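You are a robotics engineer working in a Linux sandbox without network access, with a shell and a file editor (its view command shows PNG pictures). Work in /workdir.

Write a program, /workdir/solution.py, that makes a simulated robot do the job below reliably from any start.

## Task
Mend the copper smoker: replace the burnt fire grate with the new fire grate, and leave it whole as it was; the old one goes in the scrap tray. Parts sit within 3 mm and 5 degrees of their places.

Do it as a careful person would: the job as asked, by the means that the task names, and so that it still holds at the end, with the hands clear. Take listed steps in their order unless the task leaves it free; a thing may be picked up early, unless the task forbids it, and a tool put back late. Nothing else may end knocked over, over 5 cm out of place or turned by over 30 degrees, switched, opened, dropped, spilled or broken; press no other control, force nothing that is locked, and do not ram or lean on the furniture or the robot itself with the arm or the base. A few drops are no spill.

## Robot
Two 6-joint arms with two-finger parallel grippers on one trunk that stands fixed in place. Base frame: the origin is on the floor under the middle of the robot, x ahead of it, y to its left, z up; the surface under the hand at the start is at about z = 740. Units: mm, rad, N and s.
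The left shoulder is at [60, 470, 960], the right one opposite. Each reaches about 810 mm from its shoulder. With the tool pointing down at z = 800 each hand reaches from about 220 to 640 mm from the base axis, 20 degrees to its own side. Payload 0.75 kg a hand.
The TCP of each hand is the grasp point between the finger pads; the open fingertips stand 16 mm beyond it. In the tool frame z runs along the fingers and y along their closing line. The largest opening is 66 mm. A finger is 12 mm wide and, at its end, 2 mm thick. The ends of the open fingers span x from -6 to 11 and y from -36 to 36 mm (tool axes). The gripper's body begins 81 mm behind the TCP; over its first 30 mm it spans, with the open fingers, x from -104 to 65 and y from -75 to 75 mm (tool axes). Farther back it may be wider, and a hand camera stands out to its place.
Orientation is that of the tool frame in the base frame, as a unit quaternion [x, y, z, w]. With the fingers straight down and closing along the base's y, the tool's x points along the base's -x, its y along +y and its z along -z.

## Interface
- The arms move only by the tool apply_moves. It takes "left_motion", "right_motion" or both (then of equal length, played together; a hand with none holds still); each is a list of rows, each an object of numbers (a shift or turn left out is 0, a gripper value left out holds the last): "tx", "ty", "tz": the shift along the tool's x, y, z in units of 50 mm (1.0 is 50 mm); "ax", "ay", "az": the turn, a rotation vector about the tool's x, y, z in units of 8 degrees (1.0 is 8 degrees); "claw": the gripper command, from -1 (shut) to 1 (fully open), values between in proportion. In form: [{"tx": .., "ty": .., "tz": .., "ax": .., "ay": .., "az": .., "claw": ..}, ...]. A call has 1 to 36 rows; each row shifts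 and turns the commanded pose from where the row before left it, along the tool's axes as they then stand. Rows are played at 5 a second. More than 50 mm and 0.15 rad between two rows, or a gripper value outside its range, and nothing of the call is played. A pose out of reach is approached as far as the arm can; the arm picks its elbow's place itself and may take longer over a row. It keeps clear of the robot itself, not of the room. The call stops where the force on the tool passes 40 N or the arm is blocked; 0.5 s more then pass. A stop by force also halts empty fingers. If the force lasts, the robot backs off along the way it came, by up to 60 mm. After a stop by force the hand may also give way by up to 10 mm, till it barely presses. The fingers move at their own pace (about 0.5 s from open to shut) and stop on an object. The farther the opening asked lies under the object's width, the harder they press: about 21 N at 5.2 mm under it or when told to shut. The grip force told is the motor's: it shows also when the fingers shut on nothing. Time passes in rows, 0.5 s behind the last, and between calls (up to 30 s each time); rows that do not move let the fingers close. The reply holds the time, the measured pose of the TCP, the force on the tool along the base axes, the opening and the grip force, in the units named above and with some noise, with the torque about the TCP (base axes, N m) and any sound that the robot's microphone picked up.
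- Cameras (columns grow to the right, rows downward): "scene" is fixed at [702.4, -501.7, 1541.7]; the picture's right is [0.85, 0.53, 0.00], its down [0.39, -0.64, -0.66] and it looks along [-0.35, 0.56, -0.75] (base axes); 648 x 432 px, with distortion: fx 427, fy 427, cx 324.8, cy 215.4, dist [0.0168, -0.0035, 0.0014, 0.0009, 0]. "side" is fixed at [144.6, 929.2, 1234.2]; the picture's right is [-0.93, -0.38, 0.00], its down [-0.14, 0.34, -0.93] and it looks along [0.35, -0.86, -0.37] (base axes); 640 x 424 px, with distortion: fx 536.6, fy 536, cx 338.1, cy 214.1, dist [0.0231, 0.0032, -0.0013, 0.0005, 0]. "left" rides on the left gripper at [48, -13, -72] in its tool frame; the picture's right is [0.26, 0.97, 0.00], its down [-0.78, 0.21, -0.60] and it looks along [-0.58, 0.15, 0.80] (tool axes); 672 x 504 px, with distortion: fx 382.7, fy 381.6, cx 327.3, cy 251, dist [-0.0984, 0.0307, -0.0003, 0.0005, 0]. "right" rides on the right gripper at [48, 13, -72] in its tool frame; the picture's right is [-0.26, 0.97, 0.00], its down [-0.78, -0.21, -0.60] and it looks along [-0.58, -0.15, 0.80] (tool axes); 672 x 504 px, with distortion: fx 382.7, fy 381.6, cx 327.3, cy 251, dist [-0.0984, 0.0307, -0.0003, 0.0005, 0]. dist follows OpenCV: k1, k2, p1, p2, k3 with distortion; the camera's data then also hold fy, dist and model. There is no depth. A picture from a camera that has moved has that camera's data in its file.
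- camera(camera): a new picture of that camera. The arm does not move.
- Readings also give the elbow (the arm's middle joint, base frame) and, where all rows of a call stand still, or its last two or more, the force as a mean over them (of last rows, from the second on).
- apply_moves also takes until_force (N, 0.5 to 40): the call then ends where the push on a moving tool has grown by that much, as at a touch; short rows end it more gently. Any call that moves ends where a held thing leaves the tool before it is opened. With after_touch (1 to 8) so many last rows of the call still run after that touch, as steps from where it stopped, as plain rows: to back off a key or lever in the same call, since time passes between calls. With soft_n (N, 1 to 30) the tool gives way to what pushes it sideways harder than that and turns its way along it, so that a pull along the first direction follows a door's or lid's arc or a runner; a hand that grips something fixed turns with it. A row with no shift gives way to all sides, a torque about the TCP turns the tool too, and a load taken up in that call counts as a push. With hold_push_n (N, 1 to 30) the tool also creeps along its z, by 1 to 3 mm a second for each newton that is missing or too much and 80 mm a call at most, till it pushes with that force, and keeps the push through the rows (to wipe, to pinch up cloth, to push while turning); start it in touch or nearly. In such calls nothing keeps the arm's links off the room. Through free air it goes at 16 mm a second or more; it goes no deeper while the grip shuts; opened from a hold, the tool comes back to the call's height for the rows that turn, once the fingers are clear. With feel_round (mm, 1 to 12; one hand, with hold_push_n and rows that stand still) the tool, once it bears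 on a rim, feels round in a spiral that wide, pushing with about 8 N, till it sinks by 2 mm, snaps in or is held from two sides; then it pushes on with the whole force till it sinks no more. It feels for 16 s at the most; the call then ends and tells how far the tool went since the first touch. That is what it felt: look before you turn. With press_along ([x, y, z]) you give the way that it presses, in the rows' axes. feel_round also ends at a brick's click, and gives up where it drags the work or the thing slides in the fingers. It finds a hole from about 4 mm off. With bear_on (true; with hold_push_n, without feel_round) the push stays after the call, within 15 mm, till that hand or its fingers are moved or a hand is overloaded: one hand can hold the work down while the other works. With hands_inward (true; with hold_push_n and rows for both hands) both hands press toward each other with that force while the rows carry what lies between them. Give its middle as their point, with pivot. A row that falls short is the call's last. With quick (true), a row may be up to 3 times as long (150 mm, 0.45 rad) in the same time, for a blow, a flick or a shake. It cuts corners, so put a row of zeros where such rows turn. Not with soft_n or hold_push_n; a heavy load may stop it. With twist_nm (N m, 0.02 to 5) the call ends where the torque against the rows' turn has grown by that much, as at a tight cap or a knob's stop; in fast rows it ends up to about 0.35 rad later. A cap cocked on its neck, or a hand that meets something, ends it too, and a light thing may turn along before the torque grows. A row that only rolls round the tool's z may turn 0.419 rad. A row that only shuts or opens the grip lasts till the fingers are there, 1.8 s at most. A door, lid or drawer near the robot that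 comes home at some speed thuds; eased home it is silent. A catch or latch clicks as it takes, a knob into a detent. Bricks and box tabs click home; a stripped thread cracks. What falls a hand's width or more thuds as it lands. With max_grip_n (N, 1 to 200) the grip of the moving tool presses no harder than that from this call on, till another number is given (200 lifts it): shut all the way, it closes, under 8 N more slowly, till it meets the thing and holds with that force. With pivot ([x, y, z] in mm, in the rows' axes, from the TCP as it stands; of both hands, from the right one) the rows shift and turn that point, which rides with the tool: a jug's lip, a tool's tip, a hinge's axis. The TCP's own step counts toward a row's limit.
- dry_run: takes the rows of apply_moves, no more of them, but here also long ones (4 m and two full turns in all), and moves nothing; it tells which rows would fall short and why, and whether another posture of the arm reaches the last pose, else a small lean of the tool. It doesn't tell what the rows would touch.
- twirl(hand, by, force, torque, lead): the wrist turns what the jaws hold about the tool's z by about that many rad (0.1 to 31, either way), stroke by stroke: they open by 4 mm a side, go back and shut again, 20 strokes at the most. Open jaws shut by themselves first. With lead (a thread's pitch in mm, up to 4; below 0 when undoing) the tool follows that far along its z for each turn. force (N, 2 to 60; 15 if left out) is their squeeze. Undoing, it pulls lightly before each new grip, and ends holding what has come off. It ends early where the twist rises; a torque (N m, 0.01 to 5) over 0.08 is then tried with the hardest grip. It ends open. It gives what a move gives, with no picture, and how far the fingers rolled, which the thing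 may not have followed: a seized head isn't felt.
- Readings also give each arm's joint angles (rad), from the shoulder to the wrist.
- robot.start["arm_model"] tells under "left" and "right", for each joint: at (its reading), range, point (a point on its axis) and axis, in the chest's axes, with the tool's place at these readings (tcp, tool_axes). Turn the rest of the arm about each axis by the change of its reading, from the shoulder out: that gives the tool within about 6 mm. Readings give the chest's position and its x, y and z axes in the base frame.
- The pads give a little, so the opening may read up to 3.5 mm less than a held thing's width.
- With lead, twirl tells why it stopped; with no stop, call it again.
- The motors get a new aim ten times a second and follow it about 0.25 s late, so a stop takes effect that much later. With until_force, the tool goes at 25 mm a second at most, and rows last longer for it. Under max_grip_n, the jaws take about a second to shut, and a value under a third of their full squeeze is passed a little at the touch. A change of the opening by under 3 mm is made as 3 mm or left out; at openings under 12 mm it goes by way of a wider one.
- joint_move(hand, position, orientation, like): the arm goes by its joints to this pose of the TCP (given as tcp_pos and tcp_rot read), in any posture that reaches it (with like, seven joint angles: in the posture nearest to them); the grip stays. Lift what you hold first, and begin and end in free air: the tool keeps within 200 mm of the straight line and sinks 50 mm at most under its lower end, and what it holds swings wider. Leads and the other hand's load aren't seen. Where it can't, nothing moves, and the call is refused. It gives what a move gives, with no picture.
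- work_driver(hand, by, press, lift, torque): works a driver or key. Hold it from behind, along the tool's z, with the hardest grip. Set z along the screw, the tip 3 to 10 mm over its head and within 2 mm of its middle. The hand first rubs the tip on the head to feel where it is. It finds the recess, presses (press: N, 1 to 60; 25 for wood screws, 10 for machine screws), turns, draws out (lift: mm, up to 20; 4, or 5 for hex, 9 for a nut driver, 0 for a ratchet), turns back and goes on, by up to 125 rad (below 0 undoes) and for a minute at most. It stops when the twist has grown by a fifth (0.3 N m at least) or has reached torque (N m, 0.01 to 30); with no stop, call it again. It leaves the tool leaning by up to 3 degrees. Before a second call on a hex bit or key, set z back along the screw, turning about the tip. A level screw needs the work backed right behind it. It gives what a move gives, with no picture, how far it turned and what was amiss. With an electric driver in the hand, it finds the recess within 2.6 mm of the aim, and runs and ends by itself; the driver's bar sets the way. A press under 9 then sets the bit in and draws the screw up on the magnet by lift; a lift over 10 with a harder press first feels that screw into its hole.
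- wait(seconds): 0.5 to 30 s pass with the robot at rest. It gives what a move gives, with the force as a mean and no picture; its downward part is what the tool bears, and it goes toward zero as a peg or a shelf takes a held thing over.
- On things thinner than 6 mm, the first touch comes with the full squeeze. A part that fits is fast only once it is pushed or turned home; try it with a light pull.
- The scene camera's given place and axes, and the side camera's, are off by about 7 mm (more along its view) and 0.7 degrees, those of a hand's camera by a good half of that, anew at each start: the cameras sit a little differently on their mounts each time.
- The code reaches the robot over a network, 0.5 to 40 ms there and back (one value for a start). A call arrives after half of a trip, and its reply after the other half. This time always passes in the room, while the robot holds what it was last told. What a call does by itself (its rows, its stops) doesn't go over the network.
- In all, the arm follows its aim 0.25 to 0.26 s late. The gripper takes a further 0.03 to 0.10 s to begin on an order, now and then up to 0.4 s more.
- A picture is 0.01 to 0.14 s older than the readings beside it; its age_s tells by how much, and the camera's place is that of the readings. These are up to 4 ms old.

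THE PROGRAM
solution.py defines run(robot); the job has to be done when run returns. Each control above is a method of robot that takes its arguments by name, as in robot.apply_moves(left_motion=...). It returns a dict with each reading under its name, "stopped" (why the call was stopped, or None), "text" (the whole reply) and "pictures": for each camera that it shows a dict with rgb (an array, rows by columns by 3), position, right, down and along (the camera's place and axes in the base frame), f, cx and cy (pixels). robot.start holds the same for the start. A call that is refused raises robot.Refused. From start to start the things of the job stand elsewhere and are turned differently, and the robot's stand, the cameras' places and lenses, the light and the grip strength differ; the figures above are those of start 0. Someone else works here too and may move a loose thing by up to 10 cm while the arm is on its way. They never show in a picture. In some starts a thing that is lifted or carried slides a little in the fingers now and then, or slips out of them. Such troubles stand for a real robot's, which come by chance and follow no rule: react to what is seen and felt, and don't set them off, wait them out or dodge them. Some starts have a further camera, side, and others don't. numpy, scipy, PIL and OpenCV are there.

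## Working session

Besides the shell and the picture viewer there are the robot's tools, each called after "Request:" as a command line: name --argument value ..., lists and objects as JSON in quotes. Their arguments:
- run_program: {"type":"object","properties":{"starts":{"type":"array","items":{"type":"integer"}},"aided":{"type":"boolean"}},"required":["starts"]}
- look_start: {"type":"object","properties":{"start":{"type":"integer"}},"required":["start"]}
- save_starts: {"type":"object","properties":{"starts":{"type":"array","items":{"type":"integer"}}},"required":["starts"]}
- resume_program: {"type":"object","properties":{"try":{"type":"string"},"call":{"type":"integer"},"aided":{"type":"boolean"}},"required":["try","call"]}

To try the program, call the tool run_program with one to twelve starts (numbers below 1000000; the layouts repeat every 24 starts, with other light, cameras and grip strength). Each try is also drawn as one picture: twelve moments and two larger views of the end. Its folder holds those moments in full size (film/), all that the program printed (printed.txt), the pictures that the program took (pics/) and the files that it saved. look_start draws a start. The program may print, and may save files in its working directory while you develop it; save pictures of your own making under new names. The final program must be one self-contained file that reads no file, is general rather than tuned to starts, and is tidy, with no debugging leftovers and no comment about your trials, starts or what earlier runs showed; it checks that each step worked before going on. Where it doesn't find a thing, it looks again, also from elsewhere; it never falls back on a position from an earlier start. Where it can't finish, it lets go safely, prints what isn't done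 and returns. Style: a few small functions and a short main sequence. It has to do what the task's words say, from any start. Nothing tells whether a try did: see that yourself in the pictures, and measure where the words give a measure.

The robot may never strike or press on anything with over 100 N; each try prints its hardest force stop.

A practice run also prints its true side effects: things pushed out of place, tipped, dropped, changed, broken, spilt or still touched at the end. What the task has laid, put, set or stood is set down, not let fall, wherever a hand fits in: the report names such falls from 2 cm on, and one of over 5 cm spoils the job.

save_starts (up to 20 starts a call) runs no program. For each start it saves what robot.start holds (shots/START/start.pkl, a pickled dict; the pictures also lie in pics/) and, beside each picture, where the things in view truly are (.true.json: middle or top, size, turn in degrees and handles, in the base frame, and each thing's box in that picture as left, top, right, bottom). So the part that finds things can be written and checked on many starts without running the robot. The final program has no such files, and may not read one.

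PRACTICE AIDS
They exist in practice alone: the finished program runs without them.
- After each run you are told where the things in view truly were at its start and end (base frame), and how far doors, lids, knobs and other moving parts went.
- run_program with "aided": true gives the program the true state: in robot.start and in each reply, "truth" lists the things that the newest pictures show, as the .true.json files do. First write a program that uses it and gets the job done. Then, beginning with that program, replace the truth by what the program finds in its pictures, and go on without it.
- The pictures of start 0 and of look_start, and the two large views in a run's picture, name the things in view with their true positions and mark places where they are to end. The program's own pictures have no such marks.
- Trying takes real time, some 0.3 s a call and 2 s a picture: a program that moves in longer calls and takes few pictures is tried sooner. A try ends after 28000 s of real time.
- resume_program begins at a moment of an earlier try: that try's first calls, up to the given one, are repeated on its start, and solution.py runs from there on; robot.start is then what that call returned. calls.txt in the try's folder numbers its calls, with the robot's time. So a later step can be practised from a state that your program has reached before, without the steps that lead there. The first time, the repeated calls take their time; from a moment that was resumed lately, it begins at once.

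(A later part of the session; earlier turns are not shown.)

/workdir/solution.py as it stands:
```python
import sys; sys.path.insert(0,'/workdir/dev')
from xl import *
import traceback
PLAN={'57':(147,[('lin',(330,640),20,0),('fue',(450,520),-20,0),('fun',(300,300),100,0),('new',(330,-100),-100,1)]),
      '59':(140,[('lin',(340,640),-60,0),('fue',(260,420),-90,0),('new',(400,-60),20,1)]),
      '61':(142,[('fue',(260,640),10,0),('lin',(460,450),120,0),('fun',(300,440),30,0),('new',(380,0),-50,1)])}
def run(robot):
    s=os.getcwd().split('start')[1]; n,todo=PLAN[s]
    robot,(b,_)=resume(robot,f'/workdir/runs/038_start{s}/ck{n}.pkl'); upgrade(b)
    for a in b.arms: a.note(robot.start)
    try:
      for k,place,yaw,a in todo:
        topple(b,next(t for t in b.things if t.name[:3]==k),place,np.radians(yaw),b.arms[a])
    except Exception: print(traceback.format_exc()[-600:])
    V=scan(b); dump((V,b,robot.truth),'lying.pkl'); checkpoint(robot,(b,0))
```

```bash
cd /workdir && cat dev/d_arm.py dev/f_table.py dev/sol_run.py dev/dv.py dev/build.py
```

```text
from c_cal import *


# ---------------------------------------------------------------- arms

LOG = []  #dbg
STRETCHED = 0.42
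WRIST = (0, 0, -200)
STIFFNESS = np.array([50, 130, 200, 10, 40, 10]) * 1000.0


class Trouble(Exception):
    """A step that did not work."""


def between(a, b, share):
    return nudged(a, gap(b, a) * share)


def eased(*steps):
    """Shares of a way, for rows that begin and end gently and are at most one of these steps long."""
    count = int(max(steps) * 1.3) + 1
    even = np.arange(1, count + 1) / count
    return even - 0.3 * np.sin(2 * np.pi * even) / (2 * np.pi)


class Friction:
    """How far each joint trails its aim when it runs either way; learnt as the arm moves."""

    def __init__(self):
        self.state = np.radians([[0, 0.22], [-1.0, 0.9], [-0.22, 0.4], [0, 0.18], [0, 0.35], [0, 0.25]])
        self.cover = np.array([np.diag(np.square([w, w]) * 0.2) for w in self.state[:, 1]])

    @property
    def band(self):
        return self.state[:, 0] + np.array([[-1], [1]]) * self.state[:, 1]

    def learn(self, lag, way, travel):
        for j, (_, width) in enumerate(self.state):
            self.cover[j] += np.diag([0.06, 0.02]) * width ** 2 * (0.1 + travel)
            if way[j]:
                row = np.array([1, way[j]])
                gain = self.cover[j] @ row / (row @ self.cover[j] @ row + 0.0015 ** 2)
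                self.state[j] += gain * np.clip(lag[j] - row @ self.state[j], -0.01, 0.01)
                self.cover[j] -= np.outer(gain, row @ self.cover[j])
        self.state[:, 1] = np.maximum(self.state[:, 1], 0.001)


class Arm:
    """One arm, moved in true coordinates. It tracks the joint angles last commanded, `aim`.

    `load` is the thing that it carries, and `hold` that thing's pose in the tool's axes."""
    load, hold, heard = None, None, ""

    def __init__(self, robot, side):
        self.robot, self.side, self.sign = robot, side, 1 if side == "left" else -1
        start = robot.start
        self.chain = Chain(start["arm_model"][side], frame(start["chest position"], np.transpose(start["chest axes"])))
        self.note(start)
        self.mount = np.linalg.inv(self.reading) @ camera_pose(start["pictures"][side])
        self.build, self.friction = Build(self.chain, self.mount), Friction()
        self.anchor()

    def note(self, reply):
        self.reply = reply
        q = np.array(reply[self.side + "_joint angles"])[JOINTS]
        self.reading = frame(reply[self.side + "_tcp_pos"], self.chain.forward(q)[0][:3, :3])
        exact = self.chain.inverse(self.reading, q)
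        self.q = q if exact is None else exact
        self.width = reply[self.side + "_gripper_width"]
        self.force = np.array(reply[self.side + "_ft_force"])
        self.heard += str(reply.get("heard") or "")
        if self.load:
            self.load.pose = self.pose @ self.hold
            if self.width < 0.3 * self.load.grip.width or "left the tool" in str(reply["stopped"]):
                lost, self.load = self.load, None
                self.aim = self.q
                print('SLIP', lost.name, lost.place.round(), reply['clock'])  #dbg
                raise Trouble(f"the {lost.name} slipped out of the fingers")

    @property
    def pose(self):
        return self.build.tool(self.q)

    def anchor(self):
        """Commands a known pose, so that rows can be counted from it. Needs free air."""
        self.aim = self.q + self.friction.state[:, 0]
        pose = self.chain.forward(self.aim)[0]
        self.note(self.robot.joint_move(hand=self.side, position=pose[:3, 3].tolist(), like=np.insert(self.aim, 2, 0).tolist(),
                                        orientation=Rotation.from_matrix(pose[:3, :3]).as_quat().tolist()))

    def joints_for(self, pose, near=None, bend=STRETCHED):
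        """The readings at which the tool truly has this pose; None if it is out of reach."""
        if np.linalg.norm(carry(pose, WRIST) - self.chain.shoulder) > 620:
            return None
        q = self.q if near is None else near
        true = self.chain.inverse(shifted(pose, -UP * self.build.error[14]), q)
        if true is None:
            return None
        q = true - self.build.offsets(true, self.build.error)
        return q if self.allows(q, bend) else None

    def allows(self, q, bend):
        """Whether these joint angles keep off the joints' ends, and off a straight elbow or wrist."""
        return (np.abs(q - self.chain.range.mean(1)) < np.ptp(self.chain.range, axis=1) / 2 - 0.06).all() and q[2] > bend and q[4] > 0.15

    def posture(self, pose):
        """The same, in the arm's usual posture, however it stands now."""
        return self.joints_for(pose, np.array([-self.sign * self.bearing(pose[:3, 3]), 0.4, 1.4, 0, 1.2, 0]))

    def reaches(self, pose):
        return self.posture(pose) is not None

    def play(self, aims, claw=None, rest=1, **options):
        """Sends joint aims as rows."""
        aims = list(aims) + [aims[-1]] * rest
        q0 = self.q  #dbg
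        for first in range(0, len(aims), 36):
            poses = [self.chain.forward(q)[0] for q in [self.aim] + aims[first:first + 36]]
            steps = [np.linalg.inv(a) @ b for a, b in zip(poses, poses[1:])]
            rows = [dict(zip(("tx", "ty", "tz", "ax", "ay", "az"),
                             np.r_[s[:3, 3] / 50, np.degrees(turn_of(s[:3, :3])) / 8].round(6).tolist())) for s in steps]
            if claw is not None:
                rows[0]["claw"] = float(claw)
            self.note(self.robot.apply_moves(**{self.side + "_motion": rows}, **options))
            if self.reply["stopped"]:
                self.aim = self.q
                raise Trouble(f"the {self.side} arm was {self.reply['stopped'].split(';')[0]}")
            self.aim = aims[first:first + 36][-1]
        LOG.append((self.side, q0, np.array(aims), self.q, self.force, self.width, self.friction.band, self.reply[self.side + '_ft_torque']))  #dbg

    def line(self, poses, step):
        """Joint angles along straight lines through the poses; None if they leave the arm's reach."""
        path = [self.q]
        for a, b in zip([self.pose, *poses], poses):
            for share in eased(np.linalg.norm(gap(b, a)[:3]) / step, np.linalg.norm(gap(b, a)[3:]) / 0.08):
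                path.append(self.joints_for(between(a, b, share), path[-1], min(0.3, self.q[2] - 0.05)))
                if path[-1] is None:
                    return None
        return path[1:]

    def follow(self, path, free=True, **options):
        """Runs through these joint angles, with aims that lead by what friction holds back."""
        before, aims, lag, run = self.q, [], self.aim - self.q, np.zeros(6)
        for q, change in zip(path, np.diff([before, *path], axis=0)):
            lag = np.clip(lag + 10 * change, *self.friction.band)
            run = np.where(run * change > 0, run, 0) + change
            aims.append(q + lag)
        self.play(aims, **options)
        if free:
            self.friction.learn(self.aim - self.q, np.sign(run) * (np.abs(run) > 0.008), np.abs(self.q - before)[1:3].sum())

    def go(self, *poses, step=25, **options):
        path = self.line(poses, step)
        if path is None:
            raise Trouble(f"the {self.side} arm cannot reach {poses[-1][:3, 3].round()}")
        self.follow(path, **options)

    def settle(self, pose, point=(0, 0, 0), within=1.0, tries=4):
        """Creeps till a point that rides with the tool is where this pose puts it."""
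        goal = self.joints_for(pose)
        for _ in range(tries):
            miss = carry(pose, point) - carry(self.pose, point)
            if np.linalg.norm(miss * [1, 1, 0.5]) < within:
                break
            short, lag, band = goal - self.q, self.aim - self.q, self.friction.band
            edge = np.where(short > 0, np.maximum(band[1] - 0.001, lag), np.minimum(band[0] + 0.001, lag))
            self.play([np.where(np.abs(short) > 0.001, goal + edge, self.aim)])

    def bear(self, pose, force):
        """Pulls up or presses down at this pose, by aiming as far past it as the soft joints give under that force."""
        q = self.joints_for(pose, bend=0.3)
        if q is None:
            raise Trouble(f"the {self.side} arm cannot reach {pose[:3, 3].round()}")
        give = self.chain.forward(q)[1][2] * force / STIFFNESS
        self.play([q + np.where(give > 0, *self.friction.band[::-1]) + give], rest=2)

    def grip(self, width, **options):
        self.play([self.aim], claw=np.clip(width / 33 - 1, -1, 1), rest=3, **options)

    def look(self):
        picture = self.robot.camera(camera=self.side)["pictures"][self.side]
        return self.view_of(picture, self.q, self.width)

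    def view_of(self, picture, near, width):
        q = self.chain.inverse(camera_pose(picture) @ np.linalg.inv(self.mount), near)
        q = near if q is None else q
        view = View(picture, self.build.camera(q))
        view.build, view.q, view.tool = self.build, q, self.build.tool(q)
        finger_shadow(view, view.tool, width)
        return view

    def bearing(self, point):
        x, y = np.asarray(point)[:2] - self.chain.shoulder[:2]
        return np.arctan2(y, x)

    def around(self, reach, bearing, height, heading=0, lean=0, roll=0):
        """A pose given from the shoulder, in mm and degrees; bearing and heading count toward the other arm."""
        bearing, heading, lean, roll = np.radians([-self.sign * bearing, -self.sign * (bearing + heading), lean, self.sign * roll])
        place = self.chain.shoulder[:2] + reach * np.array([np.cos(bearing), np.sin(bearing)])
        return frame([*place, height], hand_axes(heading, lean) @ turn([roll, 0, 0]))

    def retire(self):
        self.go(self.around(300, 12, 1090))


SURVEY = [(290, -8, 1075, -15, -22, 0), (370, 4, 1060, 15, -2, 8), (330, 22, 1070, -35, -16, 0), (370, 30, 1050, 45, -14, 14),
          (320, 50, 1080, -30, -22, -10), (420, 55, 1045, -50, -6, 12), (400, 62, 1040, 5, -20, -14), (470, 45, 1060, 30, 0, 0),
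          (440, 35, 1050, -25, -8, 0), (300, 40, 1045, 15, -4, 10), (390, 22, 1090, 75, -8, -12), (310, 45, 1130, -5, -18, 0)]


def survey(arms, rise=0):
    """Looks over the table with both hands and learns from the pictures how the arms truly are."""
    views = []
    for arm, other in (arms, arms[::-1]):
        other.retire()
        shots = []
        for place in SURVEY:
            arm.go(shifted(arm.around(*place), UP * rise), step=30, rest=2)
            shots.append((arm.robot.camera(camera=arm.side)["pictures"][arm.side], arm.q, arm.reading))
        mounts = np.array([np.linalg.inv(reading) @ camera_pose(picture) for picture, _, reading in shots]).mean(0)
        arm.mount = frame(mounts[:3, 3], mounts[:3, :3])
        arm.build.seat = camera_seat([picture for picture, _, _ in shots], arm.mount)
        views += [arm.view_of(picture, q, arm.width) for picture, q, _ in shots]
    return views, calibrate(views, [arm.build for arm in arms])
from e_part import *


# ---------------------------------------------------------------- the table

CELL = 4
CELLS = np.stack(np.meshgrid(np.arange(100, 860, CELL), np.arange(-700, 800, CELL), indexing="ij"), -1)


def from_above(view, height):
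    """The picture laid on the level plane at this height, and which of its cells it shows."""
    points = np.concatenate([CELLS, np.full(CELLS.shape[:2] + (1,), height)], -1)
    pixels, rays = view.pixels(points), unit(points - view.eye)
    seen = (sample(view.free, pixels) > 0.99) & (rays @ view.pose[:3, 2] > 0.6) & (rays[..., 2] < -0.45)
    return sample(cv2.GaussianBlur(view.rgb, (0, 0), 1.5), pixels), seen


def bare_table(views):
    """For each cell, how far it is to the nearest one that is not bare table."""
    votes, count = np.zeros(CELLS.shape[:2]), np.zeros(CELLS.shape[:2])
    for view in views:
        colour, seen = from_above(view, TABLE)
        shade = np.log(cv2.medianBlur(colour, 5) + 5.0)
        usual = shade[seen & (shade[..., 1] >= np.median(shade[seen][:, 1]))]
        shade -= np.median(usual, axis=0)
        votes += seen & (np.ptp(shade, axis=2) < 0.1) & (np.abs(shade[..., 1]) < 0.3)
        count += seen
    return cv2.distanceTransform(np.uint8(votes > 0.3 * count), cv2.DIST_L2, 5) * CELL


def redness(view, cover=None):
    """For each cell: 1 where the picture shows the tray's red, -1 where it shows something else than that or the cover."""
    colour, seen = from_above(view, TABLE + 25)
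    if cover:
        into, points = np.linalg.inv(cover.pose), np.insert(CELLS[seen], 2, TABLE + 25, axis=1)
        seen[seen] = ~cover.hides(carry(into, points + 30 * unit(points - view.eye)), carry(into, view.eye))
    fingers = np.median(view.rgb[view.free < 0.5], axis=0)
    red, green, blue = np.moveaxis(colour / (fingers + 0.1), -1, 0)
    return np.float32(seen * np.where((red > 1.28 * green) & (green - blue < 0.2 * (red - green)), 1, -1))


def pooled(votes):
    return np.sum(votes, axis=0) / np.maximum(np.abs(votes).sum(0), 1)


def tray_share(votes, tray):
    """How red the cells are that a tray with this pose covers."""
    return votes[(np.abs((CELLS - tray[:2, 3]) @ tray[:2, :2]) < [95, 65]).all(-1)].mean()


def find_tray(votes):
    """The pose of the middle of the tray's floor, and how red the cells are that it covers."""
    square = np.stack(np.meshgrid(*[np.arange(-30, 31) * CELL] * 2, indexing="ij"), -1)
    best = (-np.inf,)
    for angle in np.radians(np.arange(0, 180, 5)):
        inside = np.float32((np.abs(square @ turn(UP * angle)[:2, :2]) < [95, 65]).all(-1))
        score = cv2.GaussianBlur(cv2.filter2D(votes, -1, inside / inside.sum()), (0, 0), 1)
        best = max(best, (score.max(), angle, *CELLS.reshape(-1, 2)[score.argmax()]))
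    return frame([*best[2:], TABLE + 4], turn(UP * best[1])), best[0]


def find_bellows(views, foot):
    """The pose at the smoker's foot whose x points to the bellows, from the upper edges of their two boards."""
    edges = np.vstack([grid([x], np.linspace(-40, 40, 12), [z]) for x, z in ((56, 135), (62, 135), (112, 131), (118, 131))])
    spins = turn(UP * np.radians(np.arange(0, 360, 2))[:, None])
    points = foot + edges @ spins.transpose(0, 2, 1)
    return frame(foot, spins[sum(view.evidence(points, spins[:, None, :, 1], 2.25)[0].sum(1) for view in views).argmax()])
import sys; sys.path.insert(0,'/workdir/dev')
import i_main, d_arm
from dv import *
import traceback
def run(robot):
    robot=Proxy(robot); survey=i_main.survey
    def logged(*a):
        r=survey(*a); dump((*r,robot.truth),'survey2.pkl'); return r
    i_main.survey=logged
    try: i_main.run(robot)
    except Exception: print(traceback.format_exc()[-500:])
    dump(d_arm.LOG,'LOG.pkl')
"""dev harness: counting/logging robot proxy, checkpoints"""
import pickle, os, time, sys
import numpy as np
np.set_printoptions(suppress=True,linewidth=200,precision=2)
class Proxy:
    def __init__(s,robot,n=0):
        s.r=robot; s.n=n; s.start=robot.start; s.Refused=robot.Refused; s.truth={}; s.upd(robot.start); s.last=None
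    def upd(s,r):
        for t in r.get('truth') or []:
            if 'centre' in t: s.truth[t['name']]=t
    def __getattr__(s,name):
        f=getattr(s.r,name)
        def g(**k):
            r=f(**k)
            if name!='dry_run': s.n+=1
            s.upd(r); s.last=r
            extra={a:b for a,b in r.items() if not a.startswith(('left','right','chest','text','clock','pictures','truth','stopped','taken','stops so far'))}
            if r.get('stopped') or set(extra)-{'heard'} or extra.get('heard') not in (None,'pop','snap') or 'short' in r['text']: print('  !!',s.n,r.get('stopped'),extra,[l for l in r['text'].split('\n') if 'short' in l])
            return r
        return g
class P(pickle.Pickler):
    def persistent_id(s,o): return 'robot' if isinstance(o,Proxy) else None
import b_see,cv2,glob
def _get(v):
    d={**v.__dict__,'free':np.packbits(v.free>.5),'codes':None}
    if 'file' in d: d['rgb']=None
    return d
def _set(v,d):
    v.__dict__.update(d); v.__dict__.pop('slopes',None)
    if v.rgb is None: v.rgb=np.ascontiguousarray(cv2.imread(v.file)[...,::-1])
    v.free=np.float32(v.free if v.free.ndim==2 else np.unpackbits(v.free)[:v.rgb[...,0].size].reshape(v.rgb.shape[:2]))
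def _copy(v):
    c=object.__new__(b_see.View); c.__dict__.update(v.__dict__); return c
b_see.View.__getstate__,b_see.View.__setstate__,b_see.View.__copy__=_get,_set,_copy
def dump(o,path,mode='wb'):
    with open(path,mode) as f: P(f).dump(o)
def loads(path,robot=None):
    with open(path,'rb') as f:
        while f.peek(1):
            u=pickle.Unpickler(f); u.persistent_load=lambda i:robot; yield u.load()
def load(path,robot=None): return next(loads(path,robot))
def checkpoint(robot,state):
    dump((robot.n,robot.truth,state),f'ck{robot.n}.pkl'); print('CHECKPOINT',os.getcwd(),robot.n)
def resume(robot,path):
    robot=Proxy(robot); robot.n,robot.truth,state=load(path,robot); return robot,state
def st(arm,tag='',goal=None):
    from a_kin import gap,turn_of
    p=arm.pose
    print(arm.robot.n,tag,arm.side,p[:3,3].round(1),'' if goal is None else gap(p,goal)*[1,1,1,57.3,57.3,57.3],'F',arm.force,'w',arm.width,arm.reply[arm.side+'_grasp_force'],'t',arm.reply['clock'])
NAMES={'bur':'burnt fire grate','new':'new fire grate','lin':'fire liner','fue':'fuel cartridge','spa':'spark screen','fun':'smoker funnel top','smo':'copper smoker'}
LINES=[]
def true_foot(robot,key):
    t=[v for k,v in robot.truth.items() if NAMES[key].split()[-1] in k and (key not in('bur','new') or key in k) and (key!='smo' or 'copper' in k)]
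    if not t: return None
    t=t[0]; c=np.array(t['centre'],float); c[2]=t['foot_top_z'][0]
    if key=='smo': a=np.radians(t['yaw']); c[:2]-=33.5*np.array([np.cos(a),np.sin(a)])
    return c,t['tilt']
FITS=[]
def say(tag,thing,pose=None,share=None,ref=None,arm=None,views=None,others=()):
    import copy
    if views:
        for v in views:
            if not hasattr(v,'file') and os.path.isdir('pics'):
                name=os.path.abspath(max(glob.glob('pics/*.png'),key=lambda s:int(s[5:].split('_')[0])))
                im=cv2.imread(name)
                if im is not None and np.array_equal(im[...,::-1],v.rgb): v.file=name
        dump((tag,thing,pose,share,list(views),list(others),len(LINES)+1),'FITS.pkl','ab')
    k=thing.name[:3]; s=f'{tag} {k}'
    f=lambda v:' '.join(f'{x:.1f}' for x in v)
    if pose is not None:
        ref=thing.pose if ref is None else ref
        s+=f' @{f(pose[:3,3])} d({f(pose[:3,3]-ref[:3,3])}) t({f(np.degrees(pose[:2,2]))}) {share:.2f}'
    if arm is not None:
        s+=f' F({f(arm.force)}) n{arm.robot.n} {arm.heard}'
        if tag[:5] in('TRUTH','FOUND') and hasattr(arm.robot,'truth'): s+=' true '+' body '.join(str(None) if t is None else f'{f(t[0])} t{t[1]}' for t in (true_foot(arm.robot,k),true_foot(arm.robot,'smo')))+f' me {f(thing.place)}'
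    LINES.append(s)
    with open('log.txt','a') as o: o.write(s+'\n')
def step(b):
    r=b.arms[0].robot
    if hasattr(r,'truth'): dump((r.n,r.truth,(b,0)),f'ck{r.n}.pkl'); say(f'CK {r.n}',b.body)
import re
parts=['a_kin','b_see','c_cal','d_arm','e_part','f_table','g_plan','h_job','i_main']
DOC='''"""Mends the copper smoker: takes it apart, swaps its fire grate and puts it together again.

Both hands first look over the table; the pictures calibrate the arms and show where things are.
Then one part after the other is found again, gripped, carried, set down and checked by a new picture.
The next move always follows from where the parts are seen to be, so mishaps are made good on the way.
"""
'''
imports={}; plain=set(); body=[]
for p in parts:
    lines=[]
    for l in open(f'/workdir/dev/{p}.py').read().split('\n'):
        if l.endswith('#dbg') or re.match(r'from [a-i]_\w+ import \*',l): continue
        m=re.match(r'from (\S+) import (.*)',l)
        if m: imports.setdefault(m[1],set()).update(m[2].split(', ')); continue
        if l.startswith('import '): plain.add(l); continue
        lines.append(l)
    body.append('\n'.join(lines).strip('\n'))
f=lambda ks:''.join(f'from {k} import {", ".join(sorted(imports[k]))}\n' for k in sorted(ks))
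head=DOC+f(k for k in imports if not k.startswith('scipy'))+'\n'+''.join(l+'\n' for l in sorted(plain))+f(k for k in imports if k.startswith('scipy'))
src=head+'\n'+'\n\n\n'.join(body)+'\n'
compile(src,'solution.py','exec'); open('/workdir/final.py','w').write(src); print(len(src.split('\n')),'lines',len(src),'bytes; longest',max(map(len,src.split('\n'))))
```

```bash
cd /workdir && python3 dev/build.py && cp final.py solution.py && grep -n "dbg\|say(\|dv\." solution.py | head
```

```text
1529 lines 78095 bytes; longest 150
```

Request:
run_program --starts '[63,64,65,66]'

```text
start 63: the program ran to its end; ended at 815 s after 467 calls; force stops 0; side effects: none; picture: runs/043_start63/film.png
truly, at the start (base frame, mm): copper smoker middle [428.0, 56.0, 807.0], turned 15.0 degrees; new fire grate middle [534.0, -170.0, 810.0], turned 17.0 degrees; smoker funnel top middle [396.0, 48.0, 905.0], turned 15.0 degrees; scrap tray top [446.0, -405.0, 744.0], turned -93.0 degrees
truly, at the end (base frame, mm): copper smoker middle [427.0, 55.0, 807.0], turned 15.0 degrees; new fire grate middle [394.0, 48.0, 814.0], turned 69.0 degrees; fuel cartridge middle [395.0, 47.0, 829.0], turned 18.0 degrees; spark screen middle [397.0, 46.0, 898.0], turned 20.0 degrees; smoker funnel top middle [395.0, 46.0, 905.0], turned 15.0 degrees; burnt fire grate middle [447.0, -406.0, 814.0], turned -59.0 degrees; scrap tray top [446.0, -405.0, 744.0], turned -93.0 degrees; scrap tray middle [446.0, -405.0, 757.0], turned -93.0 degrees; smoker leaflet middle [681.0, 301.0, 873.0], turned -81.0 degrees
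Done: the smoker is whole, with its new grate, and the burnt one is in the tray.

start 64: the program ran to its end; ended at 822 s after 463 calls; force stops 0; side effects: none; picture: runs/043_start64/film.png
truly, at the start (base frame, mm): copper smoker middle [454.0, 116.0, 807.0], turned -16.0 degrees; new fire grate middle [573.0, -72.0, 810.0], turned -171.0 degrees; smoker funnel top middle [422.0, 125.0, 905.0], turned -16.0 degrees; scrap tray top [422.0, -335.0, 744.0], turned -62.0 degrees; scrap tray middle [422.0, -335.0, 757.0], turned -62.0 degrees; label feeder middle [531.0, 980.0, 777.0], turned -90.0 degrees
truly, at the end (base frame, mm): copper smoker middle [452.0, 118.0, 807.0], turned -17.0 degrees; new fire grate middle [419.0, 127.0, 814.0], turned -135.0 degrees; fuel cartridge middle [419.0, 127.0, 829.0], turned -16.0 degrees; spark screen middle [420.0, 128.0, 898.0], turned 18.0 degrees; smoker funnel top middle [420.0, 128.0, 905.0], turned -15.0 degrees; burnt fire grate middle [425.0, -338.0, 814.0], turned -75.0 degrees; scrap tray top [422.0, -335.0, 744.0], turned -62.0 degrees; scrap tray middle [422.0, -335.0, 757.0], turned -62.0 degrees
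Mishap: the burnt grate is no longer under the hand
Mishap: the spark screen is no longer under the hand
Mishap: the spark screen has been moved
Done: the smoker is whole, with its new grate, and the burnt one is in the tray.

start 65: the program ran to its end; ended at 729 s after 409 calls; force stops 0; side effects: none; picture: runs/043_start65/film.png
truly, at the start (base frame, mm): copper smoker middle [372.0, 154.0, 807.0], turned -5.0 degrees; new fire grate middle [252.0, -3.0, 810.0], turned 174.0 degrees; smoker funnel top middle [339.0, 157.0, 905.0], turned -5.0 degrees; scrap tray top [387.0, -143.0, 744.0], turned -94.0 degrees; scrap tray middle [387.0, -143.0, 757.0], turned -94.0 degrees; smoker leaflet middle [527.0, 553.0, 873.0], turned -100.0 degrees
truly, at the end (base frame, mm): copper smoker middle [371.0, 154.0, 807.0], turned -5.0 degrees; new fire grate middle [336.0, 158.0, 814.0], turned -166.0 degrees; fuel cartridge middle [338.0, 157.0, 829.0], turned -3.0 degrees; spark screen middle [338.0, 156.0, 898.0], turned -5.0 degrees; smoker funnel top middle [338.0, 157.0, 905.0], turned -6.0 degrees; burnt fire grate middle [386.0, -146.0, 814.0], turned -30.0 degrees; scrap tray top [387.0, -143.0, 744.0], turned -94.0 degrees; smoker leaflet middle [527.0, 553.0, 873.0], turned -100.0 degrees; scrap tray middle [387.0, -143.0, 757.0], turned -94.0 degrees
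Done: the smoker is whole, with its new grate, and the burnt one is in the tray.

start 66: the program ran to its end; ended at 746 s after 405 calls; force stops 0; side effects: none; picture: runs/043_start66/film.png
truly, at the start (base frame, mm): copper smoker middle [444.0, 216.0, 807.0], turned -26.0 degrees; new fire grate middle [597.0, 40.0, 810.0], turned 45.0 degrees; spark screen middle [413.0, 230.0, 898.0], turned -26.0 degrees; smoker funnel top middle [413.0, 230.0, 905.0], turned -26.0 degrees; scrap tray top [411.0, -15.0, 744.0], turned -169.0 degrees; scrap tray middle [411.0, -15.0, 757.0], turned -169.0 degrees
truly, at the end (base frame, mm): copper smoker middle [445.0, 217.0, 807.0], turned -26.0 degrees; new fire grate middle [415.0, 233.0, 814.0], turned 61.0 degrees; fuel cartridge middle [415.0, 232.0, 829.0], turned -23.0 degrees; spark screen middle [415.0, 231.0, 898.0], turned -23.0 degrees; smoker funnel top middle [415.0, 232.0, 905.0], turned -25.0 degrees; burnt fire grate middle [410.0, 5.0, 814.0], turned -43.0 degrees; scrap tray top [411.0, -15.0, 744.0], turned -169.0 degrees
Done: the smoker is whole, with its new grate, and the burnt one is in the tray.
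```

View /workdir/runs/043_start64/film.png

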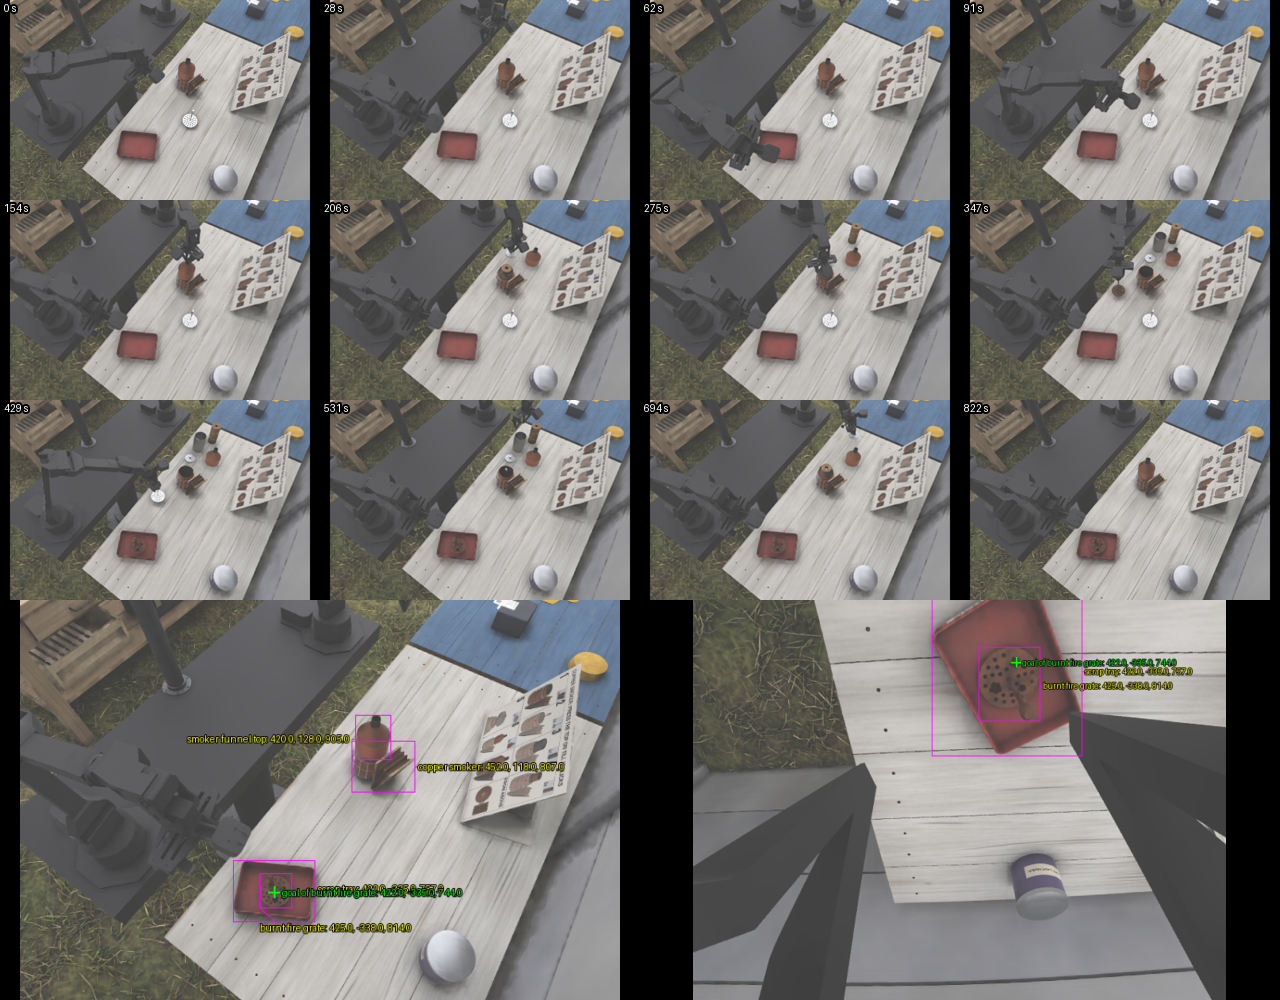

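```bash
cd /workdir && cp final.py final_043.py && cp -r dev dev_bak3; cat dev/xl.py; ls runs/043_start64 runs/039_start62 runs/040_start57 runs/041_start59 runs/042_start61
```

```text
"""experiments with lying parts"""
from i_main import *
from dv import *
def upgrade(b):
    if np.ndim(b.bellows)==0: b.bellows=frame(b.body.place,turn(UP*b.bellows))
    th=make_things()
    for x,y in zip(th,b.things): x.pose,x.site,x.tries=y.pose,y.site,y.tries
    b.things=th; b.body,b.old,b.new,*b.layers=th
    return b
def scan(b):
    V=[]
    for arm,other in (b.arms,b.arms[::-1]):
        rest(b,other); rest(b,arm)
        for place in SURVEY:
            arm.go(arm.around(*place),step=30,rest=2); V.append(arm.look())
    rest(b,arm)
    return V
def topple(b,thing,place,yaw,arm):
    for a in b.arms:
        if a is not arm: rest(b,a)
    b.busy=arm; place=np.r_[place,TABLE]
    take(b,arm,thing,b.lean(arm,thing,[thing.place,place],EASES[1]))
    d=np.array([np.cos(yaw),np.sin(yaw),0]); edge=place+d*thing.radius+UP*3
    for ang in (1.0,0.9,0.8):
      for h in arm.bearing(place)+np.radians([0,30,-30,60,-60,90,-90,130,-130]):
        p=hand_for(arm.hold,place,h,TABLE+3)
        arc=[frame(edge,turn(np.cross(UP,d)*a))@frame(-edge)@p for a in np.linspace(0,ang,5)]
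        if all(arm.reaches(x) for x in arc) and carry(arc[-1],hand_hull(arm))[:,2].min()>TABLE+10: break
      else: continue
      break
    else: print('no way'); return set_down(b,arm,place)
    travel(b,arm,shifted(p,UP*45),step=18); arm.go(p,step=8); arm.go(*arc[1:],step=12); print('hold before',arm.width)
    arm.load=None; arm.grip(66 if not thing.grip.aside else 40)
    arm.go(shifted(arm.pose,-arm.pose[:3,2]*35),shifted(arm.pose,-arm.pose[:3,2]*35+UP*90),step=15,free=False); arm.anchor()
    thing.site='lost'; thing.pose=frame(place+d*100)
    rest(b,arm)
runs/039_start62:
calls.txt
film
film.png
lying.pkl
pics
printed.txt
solution.py

runs/040_start57:
FITS.pkl
calls.txt
ck215.pkl
film
film.png
log.txt
lying.pkl
pics
printed.txt
solution.py

runs/041_start59:
FITS.pkl
calls.txt
ck249.pkl
film
film.png
log.txt
lying.pkl
pics
printed.txt
solution.py

runs/042_start61:
FITS.pkl
calls.txt
ck210.pkl
film
film.png
log.txt
lying.pkl
pics
printed.txt
solution.py

runs/043_start64:
calls.txt
film
film.png
pics
printed.txt
solution.py
```

```bash
cd /workdir && cat > /tmp/s.py <<'E'
import glob,re,numpy as np,collections
D=collections.defaultdict(list)
for f in sorted(glob.glob('runs/0[23][0-9]_*/log.txt')):
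    if int(f[5:8])<29: continue
    for i,l in enumerate(open(f)):
        m=re.match(r'( \+|rec|hold) (\w+) @.* t\(.*?\) ([\d.-]+)',l)
        if m: D[m[1],m[2]].append((float(m[3]),f[5:16],i+1))
for k in sorted(D):
    a=np.array([x[0] for x in D[k]]); print(k,len(a),np.percentile(a,[0,2,10,50,90]).round(2),sorted(D[k])[:4])
E
python3 /tmp/s.py
```

```text
(' +', 'bur') 44 [0.35 0.36 0.39 0.42 0.47] [(0.35, '033_start55', 62), (0.36, '033_start51', 65), (0.37, '029_start41', 60), (0.37, '029_start45', 58)]
(' +', 'new') 21 [0.54 0.56 0.61 0.68 0.78] [(0.54, '029_start44', 110), (0.6, '033_start54', 122), (0.61, '038_start58', 119), (0.62, '033_start55', 178)]
(' +', 'smo') 336 [0.   0.   0.   0.94 1.  ] [(0.0, '029_start41', 6), (0.0, '029_start42', 6), (0.0, '029_start43', 6), (0.0, '029_start45', 6)]
('hold', 'bur') 144 [0.34 0.45 0.49 0.61 0.71] [(0.34, '033_start55', 64), (0.41, '033_start51', 67), (0.45, '029_start42', 68), (0.45, '029_start47', 77)]
('hold', 'fue') 148 [0.37 0.67 0.73 0.77 0.81] [(0.37, '029_start43', 143), (0.41, '029_start43', 140), (0.41, '029_start43', 141), (0.69, '029_start43', 35)]
('hold', 'fun') 133 [0.27 0.52 0.57 0.66 0.73] [(0.27, '038_start57', 9), (0.51, '038_start61', 11), (0.52, '038_start52', 10), (0.52, '038_start59', 8)]
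('hold', 'lin') 158 [0.7  0.73 0.79 0.88 0.96] [(0.7, '038_start58', 129), (0.71, '038_start56', 54), (0.73, '029_start46', 49), (0.73, '038_start58', 131)]
('hold', 'new') 181 [0.21 0.44 0.63 0.73 0.83] [(0.21, '029_start42', 86), (0.42, '033_start48', 90), (0.43, '033_start48', 91), (0.43, '038_start56', 180)]
('hold', 'spa') 132 [0.36 0.5  0.56 0.69 0.76] [(0.36, '038_start58', 25), (0.47, '029_start41', 24), (0.5, '029_start41', 144), (0.5, '038_start58', 26)]
('rec', 'bur') 130 [0.07 0.57 0.61 0.67 0.73] [(0.07, '038_start56', 82), (0.08, '038_start56', 78), (0.56, '038_start61', 72), (0.57, '038_start61', 85)]
('rec', 'fue') 145 [0.41 0.75 0.8  0.85 0.89] [(0.41, '033_start53', 148), (0.42, '033_start53', 143), (0.74, '029_start43', 32), (0.75, '033_start55', 33)]
('rec', 'fun') 198 [0.03 0.06 0.66 0.74 0.8 ] [(0.03, '038_start62', 251), (0.04, '038_start62', 259), (0.06, '029_start40', 168), (0.06, '038_start62', 241)]
('rec', 'lin') 145 [0.05 0.62 0.7  0.8  0.88] [(0.05, '038_start57', 145), (0.06, '038_start57', 149), (0.61, '033_start50', 154), (0.62, '033_start50', 60)]
('rec', 'new') 99 [0.04 0.07 0.64 0.74 0.8 ] [(0.04, '033_start49', 107), (0.06, '033_start49', 103), (0.07, '029_start46', 83), (0.07, '033_start50', 93)]
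('rec', 'smo') 413 [0.   0.   0.09 0.82 1.  ] [(0.0, '029_start41', 107), (0.0, '029_start42', 118), (0.0, '029_start43', 120), (0.0, '029_start45', 108)]
('rec', 'spa') 140 [0.05 0.07 0.66 0.72 0.77] [(0.05, '029_start43', 155), (0.06, '029_start43', 159), (0.06, '038_start58', 172), (0.07, '038_start58', 176)]
```

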